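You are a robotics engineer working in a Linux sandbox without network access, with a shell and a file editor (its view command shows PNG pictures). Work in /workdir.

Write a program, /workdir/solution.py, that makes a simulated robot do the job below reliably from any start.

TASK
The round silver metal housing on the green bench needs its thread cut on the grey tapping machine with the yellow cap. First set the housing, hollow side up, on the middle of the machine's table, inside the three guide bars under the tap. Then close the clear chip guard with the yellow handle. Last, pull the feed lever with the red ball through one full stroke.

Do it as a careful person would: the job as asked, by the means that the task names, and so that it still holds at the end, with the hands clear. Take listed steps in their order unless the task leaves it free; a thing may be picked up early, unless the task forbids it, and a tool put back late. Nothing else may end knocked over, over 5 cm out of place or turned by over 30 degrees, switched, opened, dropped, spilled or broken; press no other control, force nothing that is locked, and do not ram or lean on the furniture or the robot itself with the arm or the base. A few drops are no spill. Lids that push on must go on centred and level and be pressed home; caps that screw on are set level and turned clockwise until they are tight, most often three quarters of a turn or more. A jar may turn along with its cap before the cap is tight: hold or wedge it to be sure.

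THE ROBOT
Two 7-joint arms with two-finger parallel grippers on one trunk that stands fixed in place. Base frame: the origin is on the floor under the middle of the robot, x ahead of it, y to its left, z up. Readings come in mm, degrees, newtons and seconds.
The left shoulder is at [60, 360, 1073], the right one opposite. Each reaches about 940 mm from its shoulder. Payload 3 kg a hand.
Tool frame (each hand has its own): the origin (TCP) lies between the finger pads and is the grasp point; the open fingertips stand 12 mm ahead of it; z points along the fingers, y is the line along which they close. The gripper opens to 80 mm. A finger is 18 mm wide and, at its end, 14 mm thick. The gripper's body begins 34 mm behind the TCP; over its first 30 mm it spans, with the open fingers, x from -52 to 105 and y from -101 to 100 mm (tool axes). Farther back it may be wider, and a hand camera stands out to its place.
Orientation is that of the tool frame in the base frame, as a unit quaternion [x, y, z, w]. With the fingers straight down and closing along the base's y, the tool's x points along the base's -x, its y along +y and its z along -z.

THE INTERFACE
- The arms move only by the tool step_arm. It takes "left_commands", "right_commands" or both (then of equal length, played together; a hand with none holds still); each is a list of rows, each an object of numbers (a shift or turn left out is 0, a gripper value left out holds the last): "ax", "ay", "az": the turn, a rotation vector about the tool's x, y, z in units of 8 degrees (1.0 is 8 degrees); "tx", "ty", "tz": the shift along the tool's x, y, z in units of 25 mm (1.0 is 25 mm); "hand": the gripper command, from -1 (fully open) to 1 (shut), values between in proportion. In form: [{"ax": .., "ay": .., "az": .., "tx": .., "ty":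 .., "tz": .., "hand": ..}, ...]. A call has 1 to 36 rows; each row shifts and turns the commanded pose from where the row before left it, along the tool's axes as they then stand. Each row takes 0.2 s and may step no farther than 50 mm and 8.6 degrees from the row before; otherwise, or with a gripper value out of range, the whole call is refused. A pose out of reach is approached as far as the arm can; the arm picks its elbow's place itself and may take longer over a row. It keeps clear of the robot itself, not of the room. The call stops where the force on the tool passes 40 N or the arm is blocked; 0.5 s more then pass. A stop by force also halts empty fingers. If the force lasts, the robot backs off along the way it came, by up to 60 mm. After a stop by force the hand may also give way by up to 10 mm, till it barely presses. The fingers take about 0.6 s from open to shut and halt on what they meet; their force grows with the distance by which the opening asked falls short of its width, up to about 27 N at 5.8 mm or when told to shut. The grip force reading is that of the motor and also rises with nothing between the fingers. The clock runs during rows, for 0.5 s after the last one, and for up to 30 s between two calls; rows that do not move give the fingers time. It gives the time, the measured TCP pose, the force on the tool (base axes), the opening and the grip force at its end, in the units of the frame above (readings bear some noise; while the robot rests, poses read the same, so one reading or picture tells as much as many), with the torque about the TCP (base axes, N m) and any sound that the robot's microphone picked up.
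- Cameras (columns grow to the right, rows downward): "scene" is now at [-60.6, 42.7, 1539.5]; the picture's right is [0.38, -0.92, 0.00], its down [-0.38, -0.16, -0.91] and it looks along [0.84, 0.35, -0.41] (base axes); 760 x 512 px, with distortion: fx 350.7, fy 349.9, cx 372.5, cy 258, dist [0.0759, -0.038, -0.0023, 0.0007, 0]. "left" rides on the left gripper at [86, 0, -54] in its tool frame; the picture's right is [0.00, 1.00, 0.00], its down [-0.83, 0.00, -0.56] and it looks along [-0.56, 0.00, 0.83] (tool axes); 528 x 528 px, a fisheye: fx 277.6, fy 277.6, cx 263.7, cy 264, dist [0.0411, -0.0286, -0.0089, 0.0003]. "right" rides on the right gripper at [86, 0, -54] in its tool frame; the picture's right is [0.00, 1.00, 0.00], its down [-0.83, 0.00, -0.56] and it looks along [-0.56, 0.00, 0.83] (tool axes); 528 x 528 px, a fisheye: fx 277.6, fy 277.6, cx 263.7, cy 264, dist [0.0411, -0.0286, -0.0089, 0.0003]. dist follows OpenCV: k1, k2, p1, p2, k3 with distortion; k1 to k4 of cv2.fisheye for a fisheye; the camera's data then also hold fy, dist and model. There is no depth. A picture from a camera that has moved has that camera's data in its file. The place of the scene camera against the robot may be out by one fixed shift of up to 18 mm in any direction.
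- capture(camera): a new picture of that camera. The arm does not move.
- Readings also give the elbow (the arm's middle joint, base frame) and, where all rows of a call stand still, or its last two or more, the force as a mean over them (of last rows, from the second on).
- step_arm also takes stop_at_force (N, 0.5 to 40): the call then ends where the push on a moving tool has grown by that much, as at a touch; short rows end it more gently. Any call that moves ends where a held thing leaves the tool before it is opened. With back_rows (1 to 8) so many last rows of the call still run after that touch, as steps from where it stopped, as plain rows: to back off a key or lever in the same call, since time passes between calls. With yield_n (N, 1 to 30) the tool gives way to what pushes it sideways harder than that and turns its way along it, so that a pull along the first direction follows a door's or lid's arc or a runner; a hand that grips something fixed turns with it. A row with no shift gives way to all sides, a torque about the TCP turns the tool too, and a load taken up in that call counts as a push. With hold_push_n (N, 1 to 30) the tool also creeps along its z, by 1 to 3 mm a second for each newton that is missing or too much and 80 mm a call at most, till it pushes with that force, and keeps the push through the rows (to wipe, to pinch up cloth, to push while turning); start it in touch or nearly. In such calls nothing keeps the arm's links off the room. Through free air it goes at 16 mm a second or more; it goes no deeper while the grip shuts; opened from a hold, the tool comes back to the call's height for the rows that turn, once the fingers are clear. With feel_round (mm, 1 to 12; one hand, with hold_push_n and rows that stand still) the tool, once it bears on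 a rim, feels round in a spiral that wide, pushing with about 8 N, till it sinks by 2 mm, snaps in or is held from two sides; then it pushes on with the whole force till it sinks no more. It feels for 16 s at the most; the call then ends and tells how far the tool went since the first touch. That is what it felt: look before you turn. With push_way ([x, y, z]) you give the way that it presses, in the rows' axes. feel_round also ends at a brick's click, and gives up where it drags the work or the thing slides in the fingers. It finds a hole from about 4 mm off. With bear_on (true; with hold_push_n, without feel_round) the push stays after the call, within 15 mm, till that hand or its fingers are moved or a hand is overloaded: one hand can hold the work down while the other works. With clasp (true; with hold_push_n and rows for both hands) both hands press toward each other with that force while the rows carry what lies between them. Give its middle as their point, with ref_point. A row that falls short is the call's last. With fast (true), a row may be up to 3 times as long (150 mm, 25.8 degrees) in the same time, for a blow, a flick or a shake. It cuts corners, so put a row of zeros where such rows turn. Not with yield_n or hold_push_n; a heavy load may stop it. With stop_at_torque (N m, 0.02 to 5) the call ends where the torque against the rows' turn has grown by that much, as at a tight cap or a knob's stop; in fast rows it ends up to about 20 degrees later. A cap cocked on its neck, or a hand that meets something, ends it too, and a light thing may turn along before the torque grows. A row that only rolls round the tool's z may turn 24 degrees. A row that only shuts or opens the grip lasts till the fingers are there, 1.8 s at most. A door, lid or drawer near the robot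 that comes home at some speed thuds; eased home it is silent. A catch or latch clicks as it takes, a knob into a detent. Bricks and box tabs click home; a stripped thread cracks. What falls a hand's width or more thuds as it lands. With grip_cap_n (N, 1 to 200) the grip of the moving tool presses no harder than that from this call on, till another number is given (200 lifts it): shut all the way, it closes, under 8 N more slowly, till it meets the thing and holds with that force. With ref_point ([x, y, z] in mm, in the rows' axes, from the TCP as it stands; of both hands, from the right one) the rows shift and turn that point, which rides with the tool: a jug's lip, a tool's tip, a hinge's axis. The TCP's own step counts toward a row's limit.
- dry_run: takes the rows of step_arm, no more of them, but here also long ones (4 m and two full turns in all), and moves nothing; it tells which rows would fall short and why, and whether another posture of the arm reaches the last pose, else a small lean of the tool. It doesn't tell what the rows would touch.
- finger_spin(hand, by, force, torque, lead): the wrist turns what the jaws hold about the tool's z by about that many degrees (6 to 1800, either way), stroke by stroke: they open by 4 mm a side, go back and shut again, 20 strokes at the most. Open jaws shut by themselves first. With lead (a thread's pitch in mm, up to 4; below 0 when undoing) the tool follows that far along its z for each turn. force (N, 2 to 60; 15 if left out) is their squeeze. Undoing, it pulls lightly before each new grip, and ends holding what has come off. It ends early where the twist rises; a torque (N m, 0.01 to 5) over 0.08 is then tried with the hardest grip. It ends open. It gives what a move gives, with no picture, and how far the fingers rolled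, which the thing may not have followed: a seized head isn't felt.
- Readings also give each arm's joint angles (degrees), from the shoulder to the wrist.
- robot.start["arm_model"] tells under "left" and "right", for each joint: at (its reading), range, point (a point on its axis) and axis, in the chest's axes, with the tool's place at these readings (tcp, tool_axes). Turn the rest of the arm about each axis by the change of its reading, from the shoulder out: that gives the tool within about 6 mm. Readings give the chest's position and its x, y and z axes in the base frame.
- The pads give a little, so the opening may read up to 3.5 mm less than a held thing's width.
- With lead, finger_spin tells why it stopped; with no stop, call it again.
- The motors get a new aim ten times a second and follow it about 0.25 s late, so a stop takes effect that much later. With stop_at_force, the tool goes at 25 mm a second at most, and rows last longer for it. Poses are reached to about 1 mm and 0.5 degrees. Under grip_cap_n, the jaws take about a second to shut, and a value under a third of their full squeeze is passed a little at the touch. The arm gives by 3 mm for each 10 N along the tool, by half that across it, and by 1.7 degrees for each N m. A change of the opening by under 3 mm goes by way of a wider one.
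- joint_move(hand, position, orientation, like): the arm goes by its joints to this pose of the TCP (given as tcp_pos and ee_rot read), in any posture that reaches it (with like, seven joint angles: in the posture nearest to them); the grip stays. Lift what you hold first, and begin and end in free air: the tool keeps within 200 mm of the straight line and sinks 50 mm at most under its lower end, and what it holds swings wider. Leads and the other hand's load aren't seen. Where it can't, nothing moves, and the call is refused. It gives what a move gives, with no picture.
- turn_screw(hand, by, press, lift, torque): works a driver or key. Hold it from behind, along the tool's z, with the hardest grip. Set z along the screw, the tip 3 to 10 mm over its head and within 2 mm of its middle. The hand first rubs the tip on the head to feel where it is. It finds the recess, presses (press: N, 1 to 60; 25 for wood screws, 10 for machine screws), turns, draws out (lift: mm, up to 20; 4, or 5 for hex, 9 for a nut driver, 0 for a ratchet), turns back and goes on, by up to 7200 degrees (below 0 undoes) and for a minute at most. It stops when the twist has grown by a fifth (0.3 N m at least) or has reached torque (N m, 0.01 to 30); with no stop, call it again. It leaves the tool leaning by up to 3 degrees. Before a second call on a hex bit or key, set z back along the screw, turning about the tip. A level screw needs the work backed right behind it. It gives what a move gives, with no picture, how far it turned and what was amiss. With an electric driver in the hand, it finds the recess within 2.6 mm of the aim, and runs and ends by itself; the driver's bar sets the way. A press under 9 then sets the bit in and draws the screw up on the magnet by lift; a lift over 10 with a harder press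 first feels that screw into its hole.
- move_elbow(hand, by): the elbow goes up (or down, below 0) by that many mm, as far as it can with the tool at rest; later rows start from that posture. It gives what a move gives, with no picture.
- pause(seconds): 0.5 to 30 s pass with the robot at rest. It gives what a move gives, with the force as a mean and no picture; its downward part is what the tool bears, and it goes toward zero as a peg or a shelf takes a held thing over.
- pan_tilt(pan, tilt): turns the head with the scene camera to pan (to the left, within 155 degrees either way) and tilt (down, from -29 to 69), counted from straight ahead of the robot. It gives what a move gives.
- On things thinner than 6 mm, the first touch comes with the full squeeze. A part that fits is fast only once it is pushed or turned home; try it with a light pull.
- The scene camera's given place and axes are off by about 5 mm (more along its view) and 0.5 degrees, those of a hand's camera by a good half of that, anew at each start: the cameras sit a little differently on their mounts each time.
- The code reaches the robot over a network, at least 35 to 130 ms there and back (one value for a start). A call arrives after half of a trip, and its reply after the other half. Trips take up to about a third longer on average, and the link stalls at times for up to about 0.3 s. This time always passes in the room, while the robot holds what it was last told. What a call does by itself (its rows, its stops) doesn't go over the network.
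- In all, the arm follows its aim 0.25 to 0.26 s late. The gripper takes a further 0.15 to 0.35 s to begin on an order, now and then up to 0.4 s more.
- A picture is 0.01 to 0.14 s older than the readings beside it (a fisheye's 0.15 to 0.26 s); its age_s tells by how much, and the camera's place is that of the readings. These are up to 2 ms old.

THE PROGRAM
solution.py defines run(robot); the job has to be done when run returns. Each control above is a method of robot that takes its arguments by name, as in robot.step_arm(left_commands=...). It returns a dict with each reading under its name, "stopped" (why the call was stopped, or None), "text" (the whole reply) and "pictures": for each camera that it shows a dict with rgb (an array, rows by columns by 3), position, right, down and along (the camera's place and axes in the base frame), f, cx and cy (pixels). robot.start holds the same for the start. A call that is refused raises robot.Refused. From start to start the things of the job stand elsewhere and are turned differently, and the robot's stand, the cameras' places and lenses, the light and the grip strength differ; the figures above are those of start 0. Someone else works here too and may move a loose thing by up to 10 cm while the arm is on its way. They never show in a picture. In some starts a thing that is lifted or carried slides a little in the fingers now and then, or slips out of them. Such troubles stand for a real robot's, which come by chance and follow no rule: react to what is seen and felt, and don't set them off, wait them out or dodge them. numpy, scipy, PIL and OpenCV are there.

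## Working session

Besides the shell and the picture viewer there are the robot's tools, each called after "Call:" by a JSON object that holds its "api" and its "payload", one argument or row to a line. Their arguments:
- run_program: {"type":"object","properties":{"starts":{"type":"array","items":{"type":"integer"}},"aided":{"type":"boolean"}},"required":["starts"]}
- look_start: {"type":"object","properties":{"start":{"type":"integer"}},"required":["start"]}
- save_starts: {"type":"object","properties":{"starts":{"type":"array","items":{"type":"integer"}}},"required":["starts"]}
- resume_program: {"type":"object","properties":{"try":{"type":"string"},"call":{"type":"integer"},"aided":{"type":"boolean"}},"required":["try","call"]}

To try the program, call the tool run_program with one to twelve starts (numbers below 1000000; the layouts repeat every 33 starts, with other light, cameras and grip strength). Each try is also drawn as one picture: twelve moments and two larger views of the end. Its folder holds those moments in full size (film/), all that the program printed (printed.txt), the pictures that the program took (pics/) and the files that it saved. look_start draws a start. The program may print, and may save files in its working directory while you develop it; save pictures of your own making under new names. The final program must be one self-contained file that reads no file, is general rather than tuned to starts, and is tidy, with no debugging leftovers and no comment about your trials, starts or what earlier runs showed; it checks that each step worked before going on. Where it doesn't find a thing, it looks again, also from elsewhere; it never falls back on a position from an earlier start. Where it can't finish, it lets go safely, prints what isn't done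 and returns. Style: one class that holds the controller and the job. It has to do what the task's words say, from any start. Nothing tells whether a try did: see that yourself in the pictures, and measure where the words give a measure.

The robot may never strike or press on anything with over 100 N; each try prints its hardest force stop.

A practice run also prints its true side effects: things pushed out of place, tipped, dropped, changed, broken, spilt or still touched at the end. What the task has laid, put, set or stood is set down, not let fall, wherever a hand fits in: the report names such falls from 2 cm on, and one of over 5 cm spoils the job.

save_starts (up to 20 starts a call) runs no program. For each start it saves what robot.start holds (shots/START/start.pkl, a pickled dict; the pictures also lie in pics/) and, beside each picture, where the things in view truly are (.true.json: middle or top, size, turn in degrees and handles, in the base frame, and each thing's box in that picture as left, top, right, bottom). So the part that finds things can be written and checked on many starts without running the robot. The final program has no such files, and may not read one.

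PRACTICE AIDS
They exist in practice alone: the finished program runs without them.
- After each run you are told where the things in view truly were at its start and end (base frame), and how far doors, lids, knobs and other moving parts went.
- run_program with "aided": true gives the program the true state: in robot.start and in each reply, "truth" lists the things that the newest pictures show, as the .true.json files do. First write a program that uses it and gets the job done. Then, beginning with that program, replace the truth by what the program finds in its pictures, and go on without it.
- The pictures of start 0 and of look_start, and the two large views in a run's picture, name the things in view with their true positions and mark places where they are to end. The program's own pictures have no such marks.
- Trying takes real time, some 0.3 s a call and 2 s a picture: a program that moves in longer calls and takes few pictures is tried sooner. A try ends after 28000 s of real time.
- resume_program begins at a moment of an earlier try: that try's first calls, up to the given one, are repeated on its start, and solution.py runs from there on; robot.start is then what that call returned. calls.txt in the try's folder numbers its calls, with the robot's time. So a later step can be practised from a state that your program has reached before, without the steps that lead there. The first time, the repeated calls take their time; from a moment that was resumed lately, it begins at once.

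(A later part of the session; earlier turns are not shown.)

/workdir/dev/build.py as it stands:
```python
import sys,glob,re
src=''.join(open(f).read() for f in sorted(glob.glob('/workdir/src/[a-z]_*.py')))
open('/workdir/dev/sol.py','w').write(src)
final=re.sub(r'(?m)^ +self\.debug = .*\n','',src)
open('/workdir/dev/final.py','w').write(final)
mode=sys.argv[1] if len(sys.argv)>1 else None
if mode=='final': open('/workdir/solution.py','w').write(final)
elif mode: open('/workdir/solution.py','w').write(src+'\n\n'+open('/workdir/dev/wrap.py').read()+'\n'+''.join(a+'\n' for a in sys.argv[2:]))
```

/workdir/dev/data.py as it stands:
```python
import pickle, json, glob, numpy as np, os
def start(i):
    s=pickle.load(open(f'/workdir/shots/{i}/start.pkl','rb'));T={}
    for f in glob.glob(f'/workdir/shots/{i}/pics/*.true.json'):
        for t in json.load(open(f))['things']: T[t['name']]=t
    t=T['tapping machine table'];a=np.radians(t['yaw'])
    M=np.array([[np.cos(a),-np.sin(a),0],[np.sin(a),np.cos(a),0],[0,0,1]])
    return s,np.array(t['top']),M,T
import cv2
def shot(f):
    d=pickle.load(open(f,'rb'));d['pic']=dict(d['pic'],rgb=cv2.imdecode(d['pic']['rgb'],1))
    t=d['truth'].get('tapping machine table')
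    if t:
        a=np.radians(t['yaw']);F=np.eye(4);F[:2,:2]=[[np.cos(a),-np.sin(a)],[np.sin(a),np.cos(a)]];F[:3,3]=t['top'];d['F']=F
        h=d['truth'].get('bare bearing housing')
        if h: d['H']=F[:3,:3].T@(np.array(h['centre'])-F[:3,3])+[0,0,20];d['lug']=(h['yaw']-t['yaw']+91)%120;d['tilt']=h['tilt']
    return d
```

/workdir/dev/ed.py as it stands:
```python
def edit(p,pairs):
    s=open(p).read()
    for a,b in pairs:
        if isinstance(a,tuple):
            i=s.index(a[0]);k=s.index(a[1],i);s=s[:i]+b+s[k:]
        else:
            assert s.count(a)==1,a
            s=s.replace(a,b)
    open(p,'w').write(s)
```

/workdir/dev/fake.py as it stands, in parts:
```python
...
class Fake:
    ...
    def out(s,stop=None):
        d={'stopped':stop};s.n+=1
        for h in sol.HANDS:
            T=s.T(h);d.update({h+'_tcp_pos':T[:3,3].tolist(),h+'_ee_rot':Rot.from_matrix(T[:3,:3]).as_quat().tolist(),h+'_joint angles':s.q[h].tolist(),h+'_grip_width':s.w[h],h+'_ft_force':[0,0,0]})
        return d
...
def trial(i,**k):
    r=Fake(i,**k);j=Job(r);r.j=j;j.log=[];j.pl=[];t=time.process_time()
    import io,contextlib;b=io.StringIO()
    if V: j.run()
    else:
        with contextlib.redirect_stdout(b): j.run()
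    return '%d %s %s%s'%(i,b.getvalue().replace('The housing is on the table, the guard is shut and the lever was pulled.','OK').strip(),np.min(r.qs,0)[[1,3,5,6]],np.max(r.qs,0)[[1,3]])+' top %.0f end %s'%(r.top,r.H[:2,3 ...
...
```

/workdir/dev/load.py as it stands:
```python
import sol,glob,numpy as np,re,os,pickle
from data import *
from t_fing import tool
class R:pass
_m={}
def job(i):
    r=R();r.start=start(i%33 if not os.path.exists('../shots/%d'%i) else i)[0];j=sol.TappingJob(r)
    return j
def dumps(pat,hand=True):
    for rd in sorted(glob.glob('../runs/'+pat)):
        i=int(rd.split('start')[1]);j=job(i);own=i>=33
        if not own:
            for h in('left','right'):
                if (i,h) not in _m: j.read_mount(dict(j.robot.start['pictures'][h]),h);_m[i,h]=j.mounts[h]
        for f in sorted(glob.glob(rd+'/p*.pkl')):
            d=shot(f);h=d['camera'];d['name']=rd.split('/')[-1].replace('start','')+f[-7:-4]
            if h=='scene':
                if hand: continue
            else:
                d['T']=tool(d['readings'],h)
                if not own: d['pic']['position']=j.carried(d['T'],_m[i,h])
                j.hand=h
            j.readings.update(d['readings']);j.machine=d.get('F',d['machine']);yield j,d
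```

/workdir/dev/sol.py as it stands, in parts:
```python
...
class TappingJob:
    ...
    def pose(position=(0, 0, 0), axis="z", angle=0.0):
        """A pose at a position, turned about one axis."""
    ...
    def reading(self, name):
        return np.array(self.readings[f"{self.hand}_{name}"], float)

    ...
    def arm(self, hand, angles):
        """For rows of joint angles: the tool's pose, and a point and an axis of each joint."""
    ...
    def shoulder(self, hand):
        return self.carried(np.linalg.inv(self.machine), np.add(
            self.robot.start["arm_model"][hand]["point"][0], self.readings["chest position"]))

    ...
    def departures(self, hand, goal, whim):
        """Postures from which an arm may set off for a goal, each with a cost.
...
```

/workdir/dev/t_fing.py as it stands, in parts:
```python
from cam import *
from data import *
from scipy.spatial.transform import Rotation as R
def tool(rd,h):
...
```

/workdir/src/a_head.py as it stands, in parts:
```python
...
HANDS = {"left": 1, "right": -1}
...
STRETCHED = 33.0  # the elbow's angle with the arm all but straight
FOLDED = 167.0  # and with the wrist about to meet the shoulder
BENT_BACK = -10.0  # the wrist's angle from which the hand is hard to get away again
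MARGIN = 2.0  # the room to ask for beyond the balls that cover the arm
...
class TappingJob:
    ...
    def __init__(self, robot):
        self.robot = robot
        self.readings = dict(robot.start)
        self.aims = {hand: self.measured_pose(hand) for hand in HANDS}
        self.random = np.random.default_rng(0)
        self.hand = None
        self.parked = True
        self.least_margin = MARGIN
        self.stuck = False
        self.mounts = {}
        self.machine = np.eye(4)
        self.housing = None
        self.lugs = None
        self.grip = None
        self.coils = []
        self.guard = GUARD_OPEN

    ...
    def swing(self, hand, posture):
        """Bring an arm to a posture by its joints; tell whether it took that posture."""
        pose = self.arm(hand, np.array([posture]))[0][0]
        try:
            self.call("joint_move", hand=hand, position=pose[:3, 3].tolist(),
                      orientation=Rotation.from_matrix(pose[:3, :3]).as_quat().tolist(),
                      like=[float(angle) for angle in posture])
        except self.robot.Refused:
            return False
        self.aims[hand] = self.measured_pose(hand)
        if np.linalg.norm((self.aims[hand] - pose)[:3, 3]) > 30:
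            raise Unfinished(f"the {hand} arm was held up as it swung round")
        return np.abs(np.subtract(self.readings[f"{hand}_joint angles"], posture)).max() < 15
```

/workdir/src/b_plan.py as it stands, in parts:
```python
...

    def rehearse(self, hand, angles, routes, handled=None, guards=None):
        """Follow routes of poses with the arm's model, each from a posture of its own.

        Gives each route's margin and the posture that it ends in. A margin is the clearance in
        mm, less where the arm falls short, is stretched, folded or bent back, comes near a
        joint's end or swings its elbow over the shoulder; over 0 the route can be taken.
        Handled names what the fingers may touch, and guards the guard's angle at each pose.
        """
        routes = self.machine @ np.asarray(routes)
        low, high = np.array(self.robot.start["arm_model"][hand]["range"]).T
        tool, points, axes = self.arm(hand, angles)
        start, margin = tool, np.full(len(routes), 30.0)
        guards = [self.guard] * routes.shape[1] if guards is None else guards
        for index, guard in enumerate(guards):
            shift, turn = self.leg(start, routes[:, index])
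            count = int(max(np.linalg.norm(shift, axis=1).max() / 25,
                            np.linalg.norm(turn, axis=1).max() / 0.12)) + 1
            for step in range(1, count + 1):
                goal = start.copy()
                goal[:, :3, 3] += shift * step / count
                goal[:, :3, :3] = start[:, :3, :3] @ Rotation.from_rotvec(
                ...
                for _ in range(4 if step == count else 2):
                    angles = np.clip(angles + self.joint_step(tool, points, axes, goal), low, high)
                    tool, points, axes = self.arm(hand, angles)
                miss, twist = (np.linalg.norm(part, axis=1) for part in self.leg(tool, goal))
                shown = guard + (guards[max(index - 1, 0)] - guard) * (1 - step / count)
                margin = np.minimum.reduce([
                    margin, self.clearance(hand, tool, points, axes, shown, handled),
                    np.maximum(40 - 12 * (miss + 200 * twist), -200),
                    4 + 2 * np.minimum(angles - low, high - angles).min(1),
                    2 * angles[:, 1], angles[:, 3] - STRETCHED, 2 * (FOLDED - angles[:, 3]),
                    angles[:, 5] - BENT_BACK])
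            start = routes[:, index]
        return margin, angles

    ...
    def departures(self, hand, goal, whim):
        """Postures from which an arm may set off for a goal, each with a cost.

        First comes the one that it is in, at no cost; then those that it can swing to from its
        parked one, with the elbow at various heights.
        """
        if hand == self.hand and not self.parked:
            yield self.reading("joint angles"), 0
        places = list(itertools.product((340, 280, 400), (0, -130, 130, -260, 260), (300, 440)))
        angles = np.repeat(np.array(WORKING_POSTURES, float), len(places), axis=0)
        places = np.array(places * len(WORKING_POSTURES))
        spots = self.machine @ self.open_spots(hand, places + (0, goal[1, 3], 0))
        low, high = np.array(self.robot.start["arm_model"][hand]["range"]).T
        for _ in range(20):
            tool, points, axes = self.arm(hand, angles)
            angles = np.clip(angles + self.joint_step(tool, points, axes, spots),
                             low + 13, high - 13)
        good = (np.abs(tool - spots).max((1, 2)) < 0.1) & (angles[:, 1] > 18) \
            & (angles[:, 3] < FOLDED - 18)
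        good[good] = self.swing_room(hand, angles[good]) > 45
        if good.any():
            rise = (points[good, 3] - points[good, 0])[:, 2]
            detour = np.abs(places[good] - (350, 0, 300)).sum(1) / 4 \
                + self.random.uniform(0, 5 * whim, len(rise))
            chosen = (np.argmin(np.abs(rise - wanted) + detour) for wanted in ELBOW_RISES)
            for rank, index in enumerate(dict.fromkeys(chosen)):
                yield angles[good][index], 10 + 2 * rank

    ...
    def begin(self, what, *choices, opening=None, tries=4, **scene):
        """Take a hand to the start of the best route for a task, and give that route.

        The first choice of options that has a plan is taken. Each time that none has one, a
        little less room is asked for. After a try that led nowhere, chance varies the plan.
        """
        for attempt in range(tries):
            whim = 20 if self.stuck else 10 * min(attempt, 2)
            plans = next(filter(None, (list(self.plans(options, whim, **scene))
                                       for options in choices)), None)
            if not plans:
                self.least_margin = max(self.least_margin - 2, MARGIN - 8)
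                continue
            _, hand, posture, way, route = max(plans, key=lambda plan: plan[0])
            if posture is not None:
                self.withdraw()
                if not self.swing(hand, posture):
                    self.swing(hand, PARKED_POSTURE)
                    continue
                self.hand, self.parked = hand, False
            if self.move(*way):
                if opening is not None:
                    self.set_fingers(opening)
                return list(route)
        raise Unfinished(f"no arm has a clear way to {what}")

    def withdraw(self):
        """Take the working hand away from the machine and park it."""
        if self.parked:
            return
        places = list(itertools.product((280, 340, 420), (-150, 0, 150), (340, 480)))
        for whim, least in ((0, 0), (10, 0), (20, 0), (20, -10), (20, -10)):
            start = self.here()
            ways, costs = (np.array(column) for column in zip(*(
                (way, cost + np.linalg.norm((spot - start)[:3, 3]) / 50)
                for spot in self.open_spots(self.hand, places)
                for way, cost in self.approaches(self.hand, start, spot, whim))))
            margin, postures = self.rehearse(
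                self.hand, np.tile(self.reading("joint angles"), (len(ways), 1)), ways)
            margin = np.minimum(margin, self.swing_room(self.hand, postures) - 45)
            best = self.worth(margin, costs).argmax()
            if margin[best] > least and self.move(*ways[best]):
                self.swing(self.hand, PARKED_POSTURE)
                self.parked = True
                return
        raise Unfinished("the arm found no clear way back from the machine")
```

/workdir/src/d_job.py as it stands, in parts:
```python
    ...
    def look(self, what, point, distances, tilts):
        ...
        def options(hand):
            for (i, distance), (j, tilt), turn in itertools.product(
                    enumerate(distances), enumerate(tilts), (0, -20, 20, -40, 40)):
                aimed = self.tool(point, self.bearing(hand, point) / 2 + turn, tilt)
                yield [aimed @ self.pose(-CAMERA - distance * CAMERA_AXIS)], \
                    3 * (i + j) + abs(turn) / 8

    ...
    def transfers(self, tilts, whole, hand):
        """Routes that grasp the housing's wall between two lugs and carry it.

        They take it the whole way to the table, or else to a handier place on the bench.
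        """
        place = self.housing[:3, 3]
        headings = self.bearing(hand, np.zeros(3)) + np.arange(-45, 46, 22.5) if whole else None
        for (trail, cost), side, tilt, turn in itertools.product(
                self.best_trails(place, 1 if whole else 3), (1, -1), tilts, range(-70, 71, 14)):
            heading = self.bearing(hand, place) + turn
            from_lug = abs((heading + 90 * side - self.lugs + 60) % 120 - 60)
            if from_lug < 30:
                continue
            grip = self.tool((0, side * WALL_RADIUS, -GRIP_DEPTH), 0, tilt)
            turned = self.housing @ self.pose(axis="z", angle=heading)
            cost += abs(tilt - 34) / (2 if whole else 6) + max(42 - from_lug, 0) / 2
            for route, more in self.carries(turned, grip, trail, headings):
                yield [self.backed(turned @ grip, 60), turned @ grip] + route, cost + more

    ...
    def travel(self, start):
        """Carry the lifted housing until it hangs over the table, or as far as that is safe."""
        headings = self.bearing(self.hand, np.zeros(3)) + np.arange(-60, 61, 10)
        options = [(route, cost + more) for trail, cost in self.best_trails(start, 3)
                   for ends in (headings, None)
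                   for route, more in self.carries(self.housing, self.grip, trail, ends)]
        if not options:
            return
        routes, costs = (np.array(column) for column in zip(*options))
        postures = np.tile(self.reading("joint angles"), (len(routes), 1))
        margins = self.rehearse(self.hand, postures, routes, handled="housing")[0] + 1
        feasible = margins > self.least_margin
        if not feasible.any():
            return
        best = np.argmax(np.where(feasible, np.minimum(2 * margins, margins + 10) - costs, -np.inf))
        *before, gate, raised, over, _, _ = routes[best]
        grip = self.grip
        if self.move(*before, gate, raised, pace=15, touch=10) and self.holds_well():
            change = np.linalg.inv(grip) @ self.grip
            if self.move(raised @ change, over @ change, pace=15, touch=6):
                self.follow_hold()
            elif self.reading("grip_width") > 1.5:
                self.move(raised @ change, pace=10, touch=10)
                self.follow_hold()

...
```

```bash
cd /workdir/dev && cat x_swing.py | head -40; cat > t_l2.py <<'EOF'
import numpy as np, sol, pickle
from data import *
from load import job
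np.set_printoptions(precision=0,suppress=True,linewidth=170)
d=pickle.load(open('../runs/026_start2/p01.pkl','rb'))
j=job(2);j.readings.update(d['readings'])
t=d['truth']['tapping machine table'];F=j.pose(t['top'],'z',t['yaw'])
for err in ((0,0),(-6.7,5.2),(-2.9,5.8)):
  j.machine=F@j.pose((*err,0));j.hand='right';j.housing=j.pose((270,62,5))
  print('err',err,'shoulder',j.shoulder('right'))
  for whim in (0,10,20):
    for y in (-100,-160):
      for q,c in j.departures('right',j.pose((250,y,150)),whim):
        T,P,A=j.arm('right',q[None]);print(whim,y,q,c,'tcp',T[0,:3,3],'elbow',P[0,3],'wrist',P[0,5],'d',np.linalg.norm(P[0,5]-P[0,0]).round())
    if err!=(-6.7,5.2): break
print(j.robot.start['arm_model']['right']['range'])
EOF
python3 t_l2.py | head -70
```

```text
def run(robot):
    j = Dev(robot); j.machine = j.F.copy(); j.housing = j.pose(j.H()[0]); hand = 'right'
    for h in HANDS: j.swing(h, PARKED_POSTURE)
    Q = [[-96, 83, 127, 149, -87, 89, -112], [-96, 83, 127, 143, -87, 89, -112], [-96, 75, 127, 149, -87, 89, -112], [-96, 83, 127, 149, -87, 70, -112],
         [-80, 83, 127, 149, -87, 89, -112], [-96, 83, 110, 149, -87, 89, -112], [-96, 83, 127, 149, -70, 89, -112], [-110, 60, 128, 148, -75, 64, -115], [-94, 90, 123, 146, -90, 87, -128],
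         [-89, 88, 156, 141, -69, 117, -108], [-97, 43, 124, 139, -69, 52, -116], [-86, 23, 105, 126, -48, 32, -143], [-106, 46, 126, 142, -70, 53, -117], [-90, 25, 112, 128, -57, 39, -126]]
    for q in Q:
        j.p('try', q)
        try:
            j.swing(hand, q); j.p(j.readings['text'][:150].replace('\n', ' ')); j.swing(hand, PARKED_POSTURE)
        except Exception as e: j.p(str(e))
err (0, 0) shoulder [578. 212. 238.]
0 -100 [ -76.   74.  120.  139.  -89.   83. -111.] 10 tcp [ 541. -216. 1135.] elbow [ 199. -627. 1200.] wrist [ 397. -299. 1287.] d 404.0
0 -100 [ -86.   59.  121.  140.  -80.   68. -112.] 12 tcp [ 541. -216. 1135.] elbow [ 148. -603. 1273.] wrist [ 396. -298. 1286.] d 402.0
0 -100 [ -99.   44.  126.  141.  -69.   52. -116.] 14 tcp [ 541. -216. 1135.] elbow [  98. -551. 1335.] wrist [ 391. -295. 1282.] d 397.0
0 -160 [ -86.   80.  127.  148.  -87.   89. -109.] 10 tcp [ 492. -265. 1135.] elbow [ 147. -658. 1175.] wrist [ 343. -337. 1288.] d 356.0
0 -160 [-101.   62.  130.  149.  -75.   68. -112.] 12 tcp [ 492. -265. 1135.] elbow [  73. -622. 1267.] wrist [ 340. -335. 1286.] d 353.0
0 -160 [ -85.   38.  115.  132.  -68.   49. -118.] 14 tcp [ 584. -174. 1135.] elbow [ 148. -520. 1344.] wrist [ 437. -261. 1281.] d 441.0
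err (-6.7, 5.2) shoulder [585. 207. 238.]
0 -100 [ -77.   75.  120.  139.  -89.   84. -111.] 10 tcp [ 542. -224. 1135.] elbow [ 195. -630. 1197.] wrist [ 397. -305. 1286.] d 403.0
0 -100 [ -87.   59.  121.  140.  -80.   68. -112.] 12 tcp [ 542. -224. 1135.] elbow [ 143. -605. 1273.] wrist [ 395. -304. 1285.] d 401.0
0 -100 [-100.   44.  126.  141.  -69.   52. -116.] 14 tcp [ 542. -224. 1135.] elbow [  94. -554. 1334.] wrist [ 391. -302. 1282.] d 396.0
0 -160 [ -87.   81.  127.  148.  -87.   89. -109.] 10 tcp [ 493. -274. 1135.] elbow [ 143. -660. 1172.] wrist [ 343. -343. 1288.] d 356.0
0 -160 [-103.   60.  124.  144.  -78.   66. -115.] 12 tcp [ 535. -316. 1135.] elbow [  70. -619. 1272.] wrist [ 376. -372. 1283.] d 380.0
0 -160 [ -86.   38.  116.  132.  -69.   50. -118.] 14 tcp [ 585. -182. 1135.] elbow [ 145. -523. 1343.] wrist [ 436. -268. 1281.] d 440.0
10 -100 [ -78.   75.  117.  134.  -92.   83. -114.] 10 tcp [ 585. -267. 1135.] elbow [ 192. -634. 1192.] wrist [ 431. -336. 1284.] d 428.0
10 -100 [ -87.   59.  121.  140.  -80.   68. -112.] 12 tcp [ 542. -224. 1135.] elbow [ 143. -605. 1272.] wrist [ 395. -304. 1285.] d 401.0
10 -100 [ -69.   33.  106.  125.  -66.   47. -120.] 14 tcp [ 592.  -90. 1135.] elbow [ 189. -475. 1350.] wrist [ 454. -194. 1279.] d 475.0
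10 -160 [ -89.   77.  127.  148.  -85.   85. -110.] 10 tcp [ 493. -274. 1135.] elbow [ 128. -657. 1190.] wrist [ 343. -343. 1288.] d 355.0
10 -160 [ -98.   67.  129.  149.  -78.   73. -111.] 12 tcp [ 493. -274. 1135.] elbow [  84. -636. 1246.] wrist [ 341. -342. 1286.] d 353.0
10 -160 [ -94.   25.  114.  128.  -56.   38. -127.] 14 tcp [ 627. -224. 1135.] elbow [ 127. -469. 1373.] wrist [ 465. -293. 1274.] d 457.0
20 -100 [ -83.   80.  146.  136.  -74.  107. -112.] 10 tcp [ 450. -316. 1275.] elbow [ 142. -651. 1196.] wrist [ 292. -370. 1425.] d 422.0
20 -100 [ -88.   58.  121.  140.  -79.   66. -113.] 12 tcp [ 542. -224. 1135.] elbow [ 139. -602. 1278.] wrist [ 395. -304. 1285.] d 401.0
20 -100 [-100.   44.  126.  141.  -69.   52. -116.] 14 tcp [ 542. -224. 1135.] elbow [  94. -554. 1334.] wrist [ 391. -302. 1282.] d 396.0
20 -160 [ -87.   81.  127.  148.  -87.   89. -109.] 10 tcp [ 493. -274. 1135.] elbow [ 143. -660. 1172.] wrist [ 343. -343. 1288.] d 356.0
20 -160 [ -92.   64.  140.  131.  -67.   86. -119.] 12 tcp [ 493. -274. 1275.] elbow [ 103. -617. 1270.] wrist [ 333. -336. 1420.] d 442.0
20 -160 [ -86.   38.  116.  132.  -69.   50. -118.] 14 tcp [ 585. -182. 1135.] elbow [ 145. -523. 1343.] wrist [ 436. -268. 1281.] d 440.0
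err (-2.9, 5.8) shoulder [581. 206. 238.]
0 -100 [ -77.   75.  121.  140.  -89.   84. -111.] 10 tcp [ 539. -222. 1135.] elbow [ 195. -630. 1198.] wrist [ 394. -303. 1287.] d 401.0
0 -100 [ -87.   59.  121.  140.  -80.   68. -112.] 12 tcp [ 539. -222. 1135.] elbow [ 142. -605. 1272.] wrist [ 393. -303. 1285.] d 399.0
0 -100 [-100.   44.  126.  141.  -69.   52. -116.] 14 tcp [ 539. -222. 1135.] elbow [  93. -554. 1334.] wrist [ 388. -300. 1282.] d 394.0
0 -160 [ -87.   81.  127.  149.  -86.   89. -109.] 10 tcp [ 490. -272. 1135.] elbow [ 143. -660. 1172.] wrist [ 340. -341. 1288.] d 354.0
0 -160 [-103.   60.  125.  144.  -78.   66. -114.] 12 tcp [ 532. -314. 1135.] elbow [  69. -619. 1271.] wrist [ 373. -370. 1284.] d 377.0
0 -160 [ -87.   38.  116.  132.  -69.   50. -118.] 14 tcp [ 582. -180. 1135.] elbow [ 144. -523. 1343.] wrist [ 434. -266. 1281.] d 438.0
[[-164.0, 164.0], [-99.0, 99.0], [-164.0, 164.0], [6.0, 174.0], [-164.0, 164.0], [-33.0, 179.0], [-209.0, 119.0]]
```

```bash
cd /workdir/dev && cat > /tmp/e2.py <<'EOF'
from ed import edit
edit('/workdir/src/a_head.py', [
("FOLDED = 167.0  # and with the wrist about to meet the shoulder", "FOLDED = 163.0  # and with the wrist about to meet the shoulder"),
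("        self.stuck = False\n", "        self.stuck = False\n        self.declined = {hand: [] for hand in HANDS}\n"),
("""        except self.robot.Refused:
            return False
        self.aims[hand]""", """        except self.robot.Refused:
            return False
        self.aims[hand]"""),
])
edit('/workdir/src/b_plan.py', [
("""    def rehearse(self, hand, angles, routes, handled=None, guards=None):
""", """    def ease(self, hand, angles):
        \"\"\"How far postures are from a joint's end, an elbow over the shoulder, a stretched or
        folded arm, and a wrist that is bent back.\"\"\"
        low, high = np.array(self.robot.start["arm_model"][hand]["range"]).T
        _, shoulder, _, elbow, _, wrist, _ = angles.T
        return np.stack([4 + 2 * np.minimum(angles - low, high - angles).min(-1), 2 * shoulder,
                         elbow - STRETCHED, 2 * (FOLDED - elbow), wrist - BENT_BACK], -1)

    def rehearse(self, hand, angles, routes, handled=None, guards=None):
"""),
("""        mm, less where the arm falls short, is stretched, folded or bent back, comes near a
        joint's end or swings its elbow over the shoulder; over 0 the route can be taken.
""", """        mm, less where the arm falls short or is ill at ease; over 0 the route can be taken.
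        What is amiss with the arm's present posture is let pass, so that it can get out of that.
"""),
("""        start, margin = tool, np.full(len(routes), 30.0)
""", """        present = self.ease(hand, np.array(self.readings[f"{hand}_joint angles"]))
        allowance = 1.5 * np.maximum(MARGIN + 1 - present, 0)
        start, margin = tool, np.full(len(routes), 30.0)
"""),
("""                    4 + 2 * np.minimum(angles - low, high - angles).min(1),
                    2 * angles[:, 1], angles[:, 3] - STRETCHED, 2 * (FOLDED - angles[:, 3]),
                    angles[:, 5] - BENT_BACK])
""", """                    (self.ease(hand, angles) + allowance).min(1)])
"""),
("""        parked one, with the elbow at various heights.
""", """        parked one, with the elbow at various heights and unlike any that the arm declined.
"""),
("""            & (angles[:, 3] < FOLDED - 18)
""", """            & (angles[:, 3] < FOLDED - 18)
        for posture in self.declined[hand]:
            good &= np.abs(angles - posture).max(1) > 12
"""),
("""                if not self.swing(hand, posture):
""", """                if not self.swing(hand, posture):
                    self.declined[hand].append(posture)
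"""),
])
edit('/workdir/src/d_job.py', [
("enumerate(distances), enumerate(tilts), (0, -20, 20, -40, 40)):", "enumerate(distances), enumerate(tilts), (0, -20, 20, -40, 40, -65, 65, -90, 90)):"),
])
EOF
PYTHONPATH=/workdir/dev python3 /tmp/e2.py && python3 build.py dev "TRUE=0" && python3 fake.py v 2 | cut -c1-220
cat > t_stuck.py <<'EOF'
import numpy as np, sol, fake, pickle
fake.V=1
d=pickle.load(open('../runs/026_start134/p03.pkl','rb'))
class J(fake.Job):
    def find_things(s):
        super().find_things()
        r=s.robot;r.q['right']=np.array(d['readings']['right_joint angles']);r.cmd['right']=r.T('right');s.readings.update(r.out());s.aims['right']=r.cmd['right']
    def swing(s,h,p):
        print('swing',s.readings[h+'_joint angles'] and np.array(s.readings[h+'_joint angles']),'->',np.array(p));return super().swing(h,p)
fake.Job=J
print(fake.trial(2)[0])
EOF
python3 t_stuck.py | cut -c1-220
```

```text
a view of the table right ['r30/5'] [ 212. -102.  157.] hd -29 -29 tilt 78 [ -59.   44.   84.  139. -103.  120.  -36.]
a view of the housing right ['r30/14'] [284.   3. 113.] hd -77 -77 tilt 44 [-82.  61.  98. 139. -67. 117.  -3.]
the housing right ['rX', 'rX', 'rX', 'rX', 'rX', 'lX', 'lX', 'lX', 'rX', 'rX', 'rX', 'rX', 'rX', 'lX', 'lX', 'lX', 'r9/56'] [154.  76.  48.] hd 82 52 tilt 15 [-136.   95.   90.  157.  -88.   80. -197.]
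  move failed None [146.  66.  -1.] goal [146.  66. -12.] [-125.   97.   81.  145. -105.   76. -165.]
the housing right ['r5/15', 'r3/11', 'r6/12', 'r4/17', 'lX', 'lX', 'lX'] [119.   9.  73.] hd -18 65 tilt 41 [ -98.   95.   87.  157. -132.  113.  -67.]
  move failed None [107. -17.  34.] goal [107. -17.  23.] [-109.   68.   68.  137.  -88.   19. -183.]
the housing on the table right ['r5/0', 'r8/5'] [78. -0. 72.] hd -0 -0 tilt 56 [-111.   77.   84.  160. -147.   85.  -76.]
the guard right ['r6/5', 'r19/4'] [145. -14. 190.] hd -15 -15 tilt 50 [-109.   65.  120.  141. -101.   95.  -83.]
the lever right ['r11/2'] [168.  70. 209.] hd -0 -0 tilt 65 [-117.   72.  135.  130. -106.   83. -114.]
a view of the lamps right ['r27/2'] [177. -96. 383.] hd -6 -6 tilt 85 [-104.   48.  127.  147. -121.   97.  -71.]
The housing is on the table, the guard is shut and the lever was pulled.
2  [  44.  126.   14. -197.][ 97. 161.] top 53 end [-0.  0.] 
swing [ 48.  -6.   5.  76.   1. 110.  53.] -> [-100.   57.  148.  102.  -33.  128. -139.]
swing [  1. -27.   6.  70.   4. 137.   9.] -> [-100.   57.  148.  102.  -33.  128. -139.]
swing [-100.   57.  148.  102.  -33.  128. -139.] -> [ -77.   75.  121.  140.  -89.   84. -111.]
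a view of the table right ['r30/5'] [ 212. -102.  157.] hd -29 -29 tilt 78 [ -59.   44.   84.  139. -103.  120.  -36.]
swing [  47.  -40.  -34.  144.  -50.   46. -130.] -> [-100.   57.  148.  102.  -33.  128. -139.]
swing [-100.   57.  148.  102.  -33.  128. -139.] -> [ -93.   85.  148.  137.  -75.  111. -114.]
the housing right ['rX', 'r5/17', 'r6/17', 'r6/21', 'r5/17', 'lX', 'lX', 'lX'] [113.  48.  73.] hd -44 -2 tilt 41 [-103.   71.   98.  170.  -96.  111.  -25.]
  move failed None [86. 49. 34.] goal [86. 49. 23.] [-109.   68.   81.  145. -127.   71.  -76.]
the housing on the table right ['r3/0', 'r4/7', 'r2/2', 'r6/4', 'lX', 'lX', 'lX'] [78.  0. 72.] hd 0 0 tilt 56 [-110.   62.   88.  161. -140.   78.  -65.]
the guard right ['r9/5'] [147.  -0. 190.] hd -0 -0 tilt 50 [-118.   65.  121.  144. -101.   77.  -95.]
the lever right ['r12/2'] [168.  70. 209.] hd -0 -0 tilt 65 [-124.   66.  135.  129. -101.   75. -113.]
a view of the lamps right ['r27/2'] [177. -96. 383.] hd -6 -6 tilt 85 [-113.   40.  133.  146. -116.   89.  -68.]
The housing is on the table, the guard is shut and the lever was pulled.
swing [-101.   63.  129.  141.  -75.   72. -116.] -> [-100.   57.  148.  102.  -33.  128. -139.]
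2  [ -42.  125.   46. -130.][ 89. 171.] top 53 end [-0.  0.]
```

```bash
cd /workdir/dev && cat > /tmp/e3.py <<'EOF'
from ed import edit
edit('/workdir/src/b_plan.py', [
("def rehearse(self, hand, angles, routes, handled=None, guards=None):", "def rehearse(self, hand, angles, routes, handled=None, guards=None, lenient=False):"),
("""        What is amiss with the arm's present posture is let pass, so that it can get out of that.
        Handled names what the fingers may touch, and guards the guard's angle at each pose.
""", """        Handled names what the fingers may touch, and guards the guard's angle at each pose.
        Lenient lets pass what is amiss with the first posture, so that the arm can get out of it.
"""),
("""        present = self.ease(hand, np.array(self.readings[f"{hand}_joint angles"]))
        allowance = 1.5 * np.maximum(MARGIN + 1 - present, 0)
""", """        allowance = 1.5 * lenient * np.maximum(MARGIN + 1 - self.ease(hand, angles), 0)
"""),
("""            margin, postures = self.rehearse(
                self.hand, np.tile(self.reading("joint angles"), (len(ways), 1)), ways)
""", """            postures = np.tile(self.reading("joint angles"), (len(ways), 1))
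            margin, postures = self.rehearse(self.hand, postures, ways, lenient=True)
"""),
])
edit('/workdir/src/d_job.py', [
("""routes, handled="housing")[0] + 1""", """routes, "housing", lenient=True)[0] + 1"""),
("range(-70, 71, 14)", "range(-112, 113, 14)"),
])
EOF
PYTHONPATH=/workdir/dev python3 /tmp/e3.py && python3 build.py dev "TRUE=0" && (python3 fake.py v 2 | cut -c1-220 & python3 t_stuck.py | cut -c1-220 > /tmp/s.txt; wait; echo; cat /tmp/s.txt)
```

```text
a view of the table right ['r30/5'] [ 212. -102.  157.] hd -29 -29 tilt 78 [ -59.   44.   84.  139. -103.  120.  -36.]
a view of the housing right ['r30/14'] [284.   3. 113.] hd -77 -77 tilt 44 [-82.  61.  98. 139. -67. 117.  -3.]
the housing right ['r6/19', 'r2/17', 'rX', 'rX', 'r5/19', 'lX', 'lX', 'lX'] [126. -35.  73.] hd -72 20 tilt 41 [-83.  77.  90. 139. -87. 121.  -9.]
  move failed None [103. -43.  34.] goal [103. -43.  23.] [-104.   69.   76.  139. -130.   43. -106.]
the housing on the table right ['r2/0', 'r4/7', 'r2/2', 'r6/4', 'lX', 'lX', 'lX'] [78.  0. 72.] hd 0 0 tilt 56 [-110.   64.   88.  162. -141.   80.  -66.]
the guard right ['r9/5'] [147.  -0. 190.] hd -0 -0 tilt 50 [-117.   67.  120.  144. -102.   79.  -96.]
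the lever right ['r12/2'] [168.  70. 209.] hd -0 -0 tilt 65 [-122.   67.  135.  129. -102.   77. -113.]
a view of the lamps right ['r27/2'] [177. -96. 383.] hd -6 -6 tilt 85 [-111.   42.  131.  146. -117.   91.  -69.]
The housing is on the table, the guard is shut and the lever was pulled.
2  [  42.  125.   43. -121.][ 92. 162.] top 53 end [-0.  0.] 

swing [ 48.  -6.   5.  76.   1. 110.  53.] -> [-100.   57.  148.  102.  -33.  128. -139.]
swing [  1. -27.   6.  70.   4. 137.   9.] -> [-100.   57.  148.  102.  -33.  128. -139.]
swing [-100.   57.  148.  102.  -33.  128. -139.] -> [ -77.   75.  121.  140.  -89.   84. -111.]
a view of the table right ['r30/5'] [ 212. -102.  157.] hd -29 -29 tilt 78 [ -59.   44.   84.  139. -103.  120.  -36.]
swing [  47.  -40.  -34.  144.  -50.   46. -130.] -> [-100.   57.  148.  102.  -33.  128. -139.]
swing [-100.   57.  148.  102.  -33.  128. -139.] -> [ -93.   85.  148.  137.  -75.  111. -114.]
the housing right ['rX', 'r2/17', 'rX', 'rX', 'r5/19', 'lX', 'lX', 'lX'] [126. -35.  73.] hd -58 20 tilt 41 [-85.  68.  90. 145. -89. 111. -18.]
  move failed None [103. -43.  34.] goal [103. -43.  23.] [-102.   64.   74.  139. -130.   40. -103.]
the housing on the table right ['r4/0', 'r4/7', 'r2/2', 'r6/4', 'lX', 'lX', 'lX'] [78.  0. 72.] hd 0 0 tilt 56 [-110.   58.   89.  161. -139.   76.  -63.]
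the guard right ['r10/5'] [147.  -0. 190.] hd -0 -0 tilt 50 [-120.   62.  121.  144. -100.   74.  -95.]
the lever right ['r12/2'] [168.  70. 209.] hd -0 -0 tilt 65 [-126.   64.  135.  129. -100.   73. -112.]
a view of the lamps right ['r27/2'] [177. -96. 383.] hd -6 -6 tilt 85 [-116.   38.  135.  146. -115.   87.  -67.]
The housing is on the table, the guard is shut and the lever was pulled.
swing [-103.   60.  130.  141.  -73.   70. -117.] -> [-100.   57.  148.  102.  -33.  128. -139.]
2  [ -42.  125.   39. -130.][ 85. 168.] top 53 end [-0.  0.]
```

Call:
{"api": "run_program", "payload": {
  "starts": [2,134,167],
  "aided": true
}}

```text
start 2: the program ran to its end; ended at 290 s after 118 calls; force stops 0; side effects: none; picture: runs/027_start2/film.png
truly, at the start (base frame, mm): bare bearing housing middle [384.0, -472.0, 820.0], turned 174.0 degrees; tapping machine table top [619.0, -619.0, 835.0], turned 135.0 degrees; tapping machine chip guard middle [535.0, -535.0, 1083.0], turned to 100.0 degrees (shut 0.0, open 100.0); tapping machine feed lever middle [570.0, -669.0, 1227.0], turned to -0.0 degrees (shut 0.0, open 100.0)
truly, at the end (base frame, mm): bare bearing housing middle [620.0, -619.0, 855.0], turned -82.0 degrees; tapping machine table top [619.0, -619.0, 835.0], turned 135.0 degrees; tapping machine chip guard middle [569.0, -569.0, 1006.0], turned to -0.0 degrees (shut 0.0, open 100.0); tapping machine feed lever middle [570.0, -669.0, 1227.0], turned to -0.0 degrees (shut 0.0, open 100.0); tapping machine power switch middle [704.0, -473.0, 1107.0], turned to 90.0 degrees (shut 0.0, open 90.0)
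truly, parts that move: tapping machine chip guard turns from 0 (shut) to 100 (open) degrees: 100 at the start, -0 to 100 on the way, -0 at the end; tapping machine feed lever turns from 0 (shut) to 100 (open) degrees: -0 at the start, -0 to 89.7 on the way, -0 at the end; tapping machine power switch turns from 0 (shut) to 90 (open) degrees: 90 at the start, 90 to 90 on the way, 90 at the end; tapping machine quill slides from 0 (shut) to 85 (open) mm: -0 at the start, -0 to 75.1 on the way, 0 at the end; tapping machine tap turns from 0 (shut) to 360 (open) degrees: 0 at the start, 0 to 143558 on the way, 143558 at the end; varnish oven temp dial turns from 0 (shut) to 270 (open) degrees: 0 at the start, 0 to 0 on the way, 0 at the end
The housing is on the table, the guard is shut and the lever was pulled.

start 134: the program ran to its end; ended at 407 s after 128 calls; force stops 0; side effects: none; picture: runs/027_start134/film.png
truly, at the start (base frame, mm): bare bearing housing middle [384.0, -472.0, 820.0], turned 174.0 degrees; tapping machine table top [619.0, -619.0, 835.0], turned 135.0 degrees; tapping machine chip guard middle [535.0, -535.0, 1083.0], turned to 100.0 degrees (shut 0.0, open 100.0); tapping machine feed lever middle [570.0, -669.0, 1227.0], turned to -0.0 degrees (shut 0.0, open 100.0)
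truly, at the end (base frame, mm): bare bearing housing middle [619.0, -619.0, 855.0], turned -119.0 degrees; tapping machine table top [619.0, -619.0, 835.0], turned 135.0 degrees; tapping machine chip guard middle [569.0, -569.0, 1006.0], turned to -0.0 degrees (shut 0.0, open 100.0); tapping machine feed lever middle [570.0, -669.0, 1227.0], turned to -0.0 degrees (shut 0.0, open 100.0); tapping machine power switch middle [704.0, -473.0, 1107.0], turned to 90.0 degrees (shut 0.0, open 90.0)
truly, parts that move: tapping machine chip guard turns from 0 (shut) to 100 (open) degrees: 100 at the start, -0 to 100 on the way, -0 at the end; tapping machine feed lever turns from 0 (shut) to 100 (open) degrees: -0 at the start, -0 to 89.7 on the way, -0 at the end; tapping machine power switch turns from 0 (shut) to 90 (open) degrees: 90 at the start, 90 to 90 on the way, 90 at the end; varnish oven temp dial turns from 0 (shut) to 270 (open) degrees: 0 at the start, 0 to 0 on the way, 0 at the end; tapping machine quill slides from 0 (shut) to 85 (open) mm: -0 at the start, -0 to 75.1 on the way, 0 at the end; tapping machine tap turns from 0 (shut) to 360 (open) degrees: 0 at the start, 0 to 149910 on the way, 149910 at the end
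The housing is on the table, the guard is shut and the lever was pulled.

start 167: the program ran to its end; ended at 294 s after 120 calls; force stops 0; side effects: none; picture: runs/027_start167/film.png
truly, at the start (base frame, mm): bare bearing housing middle [384.0, -472.0, 820.0], turned 174.0 degrees; tapping machine table top [619.0, -619.0, 835.0], turned 135.0 degrees; tapping machine chip guard middle [535.0, -535.0, 1083.0], turned to 100.0 degrees (shut 0.0, open 100.0); tapping machine feed lever middle [570.0, -669.0, 1227.0], turned to -0.0 degrees (shut 0.0, open 100.0)
truly, at the end (base frame, mm): bare bearing housing middle [620.0, -619.0, 855.0], turned -83.0 degrees; tapping machine table top [619.0, -619.0, 835.0], turned 135.0 degrees; tapping machine chip guard middle [569.0, -569.0, 1006.0], turned to -0.0 degrees (shut 0.0, open 100.0); tapping machine feed lever middle [570.0, -669.0, 1227.0], turned to -0.0 degrees (shut 0.0, open 100.0); tapping machine power switch middle [704.0, -473.0, 1107.0], turned to 90.0 degrees (shut 0.0, open 90.0)
truly, parts that move: tapping machine chip guard turns from 0 (shut) to 100 (open) degrees: 100 at the start, -0 to 100 on the way, -0 at the end; tapping machine feed lever turns from 0 (shut) to 100 (open) degrees: -0 at the start, -0 to 89.7 on the way, -0 at the end; tapping machine power switch turns from 0 (shut) to 90 (open) degrees: 90 at the start, 90 to 90 on the way, 90 at the end; tapping machine quill slides from 0 (shut) to 85 (open) mm: -0 at the start, -0 to 75.1 on the way, 0 at the end; tapping machine tap turns from 0 (shut) to 360 (open) degrees: 0 at the start, 0 to 148347 on the way, 148347 at the end; varnish oven temp dial turns from 0 (shut) to 270 (open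) degrees: 0 at the start, 0 to 0 on the way, 0 at the end; varnish oven door turns from 0 (shut) to 105 (open) degrees: 0 at the start, 0 to 0 on the way, 0 at the end
The housing is on the table, the guard is shut and the lever was pulled.
```

```bash
cd /workdir && for s in 2 134 167; do echo == $s; grep "BEGIN\|swing right\|STOP\|move failed\|release\|END\|heard" runs/027_start$s/log.txt | cut -c1-190 | head -24; done
```

```text
== 2
  2 swing right [ 3.5  1.7  0.  -0.5 -1.3  1.8  2.6] 12.5
  5 swing right [  91.9 -140.1 -145.1    7.    65.9  -46.1  -51.9] 20.6
  6 swing right [ 3.5  1.8  0.  -0.4 -1.4  1.8  2.6] 25.8
  7 swing right [-16.4 -10.2   0.2   1.    9.4 -15.6  -5.1] 30.1
  8 swing right [ 2.6  1.4  0.  -0.2 -1.1  1.1  1.9] 31.8
  9 swing right [-1.2 -1.9  0.1 -0.   1.  -1.6  0.2] 37.3
 10 BEGIN a view of the table right r30/10 r30/12 r29/13 hd -30>-30 tilt 78 q [-59.  33.  88. 138. -94. 114. -37.] dq 2 t 41.7
 13 BEGIN a view of the housing right r30/14 hd -77>-77 tilt 44 q [-83.  50.  96. 139. -63. 108.  -7.] dq 0 t 48.2
 17 BEGIN the housing right r2/20 r6/21 rX rX lX lX lX hd -72>20 tilt 41 q [-81.  47.  83. 139. -73.  94. -13.] dq 22 t 89.6
 37   STOP stopped in row 10 (right hand): the force on the tool change (array([105.1, -43.6,  35.7]), array([-0.1, -0.6, -2.1]))
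 38   release at [105.3 -43.5  35.9] trueH [77.1 -4.9 40. ] lug 114 tilt 0
 44 BEGIN the housing on the table right r6/4 r6/0 r3/2 r11/4 hd -4>-4 tilt 68 q [ -97.   42.   85.  160. -139.   83.  -42.] dq 1 t 146.2
 68 BEGIN the guard right r11/5 hd -0>-0 tilt 50 q [-126.   55.  123.  144.  -96.   66.  -94.] dq 2 t 189.0
 71   STOP stopped in row 19 (right hand): the force on the tool change (array([108. ,   0.6, 157.3]), array([ 0.6, -0.2, -0.9]))
 77 BEGIN the lever right r12/2 hd -0>-0 tilt 65 q [-132.   58.  135.  129.  -95.   66. -111.] dq 1 t 217.7
114 BEGIN a view of the lamps right r28/2 hd -6>-6 tilt 85 q [-125.   34.  141.  145. -112.   81.  -64.] dq 0 t 282.2
118 swing right [-12.4  -5.7   1.2   1.4   5.   -5.4  -8.6] 290.1
118 END trueH [-0.7 -0.7 40. ] lug 114 tilt 0 {'chip guard': -0.0, 'feed lever': -0.0, 'power switch': 90.0, 'quill': 0.0, 'tap': 143504.0, 'p dial': 0.0} t 290.1 cpu 73
== 134
  2 swing right [ 3.4  1.8  0.  -0.3 -1.3  1.6  2.7] 13.1
  5 swing right [-1.1 -2.2 -0.2 -0.2  1.3 -2.   0. ] 18.8
  6 BEGIN a view of the table right r30/5 hd -30>-30 tilt 78 q [ -60.   41.   84.  139. -102.  118.  -35.] dq 3 t 23.2
  9 BEGIN a view of the housing right r30/14 hd -77>-77 tilt 44 q [-82.  57.  97. 139. -66. 114.  -4.] dq 1 t 29.6
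 13 BEGIN the housing right r6/21 r6/21 rX rX lX lX lX hd -72>20 tilt 41 q [-83.  59.  86. 139. -79. 105. -11.] dq 17 t 68.9
 20 swing right [ 3.6  1.9  0.1 -0.3 -1.5  1.7  2.5] 113.3
 21 swing right [-30.2 -17.1   0.8   2.4  16.6 -27.6 -10.3] 115.3
 22 swing right [-10.4  -4.7   0.9   1.2   4.2  -4.6  -7.1] 117.2
 23 swing right [  97.5 -128.5 -140.2    5.8   64.6  -37.2  -49.5] 152.0
 24 swing right [ 3.4  1.7  0.1 -0.4 -1.5  1.7  2.7] 159.2
 25 swing right [-1.3 -2.  -0.  -0.   1.2 -2.1  0. ] 191.4
 27 BEGIN the housing right rX rX rX rX lX lX lX lX rX r2/22 rX rX lX lX lX lX rX rX rX lX lX lX rX rX rX lX lX lX r10/58 rX rX rX lX lX lX r2/26 rX rX lX lX lX lX hd -54>-2 tilt 54 q [-86. 
 47   STOP stopped in row 10 (right hand): the force on the tool change (array([ 84. , -46.9,  35.8]), array([ 0.1, -0.1, -3.1]))
 48   release at [ 84.  -46.9  35.9] trueH [77.1  0.7 41. ] lug 74 tilt 0
 54 BEGIN the housing on the table right r3/2 r4/6 r3/2 r6/4 lX lX lX hd -0>-0 tilt 62 q [-106.   46.   88.  161. -141.   74.  -51.] dq 0 t 257.3
 78 BEGIN the guard right r10/5 hd -0>-0 tilt 50 q [-125.   55.  122.  144.  -96.   66.  -94.] dq 2 t 301.3
 81   STOP stopped in row 19 (right hand): the force on the tool change (array([106.8,   0.4, 158.9]), array([-0.9,  0.1,  0. ]))
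 87 BEGIN the lever right r12/2 hd -0>-0 tilt 65 q [-132.   58.  135.  129.  -96.   66. -111.] dq 1 t 331.5
124 BEGIN a view of the lamps right r29/2 hd -6>-6 tilt 85 q [-125.   33.  142.  145. -111.   81.  -64.] dq 0 t 398.1
128 swing right [-12.4  -5.9   1.    1.2   5.   -5.3  -8.7] 406.4
128 END trueH [-0.  0. 40.] lug 77 tilt 0 {'chip guard': -0.0, 'feed lever': -0.0, 'power switch': 90.0, 'p dial': 0.0, 'quill': 0.0, 'tap': 149910.0} t 406.4 cpu 310
== 167
  2 swing right [ 3.5  1.8  0.1 -0.3 -1.5  1.7  2.7] 13.5
  5 swing right [  89.1 -136.8 -143.1    6.8   68.   -48.1  -51.8] 21.8
  6 swing right [ 2.8  1.5  0.2 -0.2 -1.3  1.3  2. ] 28.1
  7 swing right [-1.3 -2.7 -0.1 -0.2  1.5 -2.1  0.2] 32.7
  8 BEGIN a view of the table right r30/10 r30/11 hd -29>-29 tilt 70 q [ -70.   45.   92.  137. -103.  112.  -44.] dq 3 t 37.0
 11 BEGIN a view of the housing right r27/14 hd -77>-77 tilt 44 q [-82.  58.  97. 139. -66. 115.  -4.] dq 0 t 43.5
 16 BEGIN the housing right r5/20 r6/21 rX rX lX lX lX hd -72>20 tilt 41 q [-83.  63.  87. 139. -81. 108. -10.] dq 11 t 85.5
 24   STOP stopped in row 4 (right hand): the force on the tool changed (array([226.4,  44.2,   0.1]), array([-0.3,  1.1,  0.4]))
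 37   STOP stopped in row 11 (right hand): the force on the tool change (array([103. , -42.5,  35.5]), array([-0.5,  0.2, -2. ]))
 38   release at [102.9 -42.6  35.5] trueH [75.  -1.4 40. ] lug 114 tilt 0
 44 BEGIN the housing on the table right r3/2 r3/0 r4/2 r8/4 hd -1>-1 tilt 62 q [-107.   55.   87.  162. -144.   79.  -57.] dq 1 t 143.8
 68 BEGIN the guard right r8/5 hd -0>-0 tilt 50 q [-121.   61.  121.  144.  -99.   72.  -95.] dq 1 t 188.4
 71   STOP stopped in row 18 (right hand): the force on the tool change (array([108.4,   0.6, 157.3]), array([0.4, 0.1, 0.3]))
 77 BEGIN the lever right r12/2 hd -0>-0 tilt 65 q [-127.   62.  135.  129.  -99.   71. -112.] dq 0 t 217.3
116 BEGIN a view of the lamps right r27/2 hd -6>-6 tilt 85 q [-117.   38.  136.  146. -114.   86.  -67.] dq 1 t 285.8
120 swing right [-8.6 -3.9  0.6  1.1  3.5 -4.1 -6. ] 293.8
120 END trueH [-0.7 -0.7 40. ] lug 113 tilt 0 {'chip guard': -0.0, 'feed lever': -0.0, 'power switch': 90.0, 'quill': 0.0, 'tap': 148220.7, 'p dial': 0.0, 'r': 0.0} t 293.8 cpu 70
```

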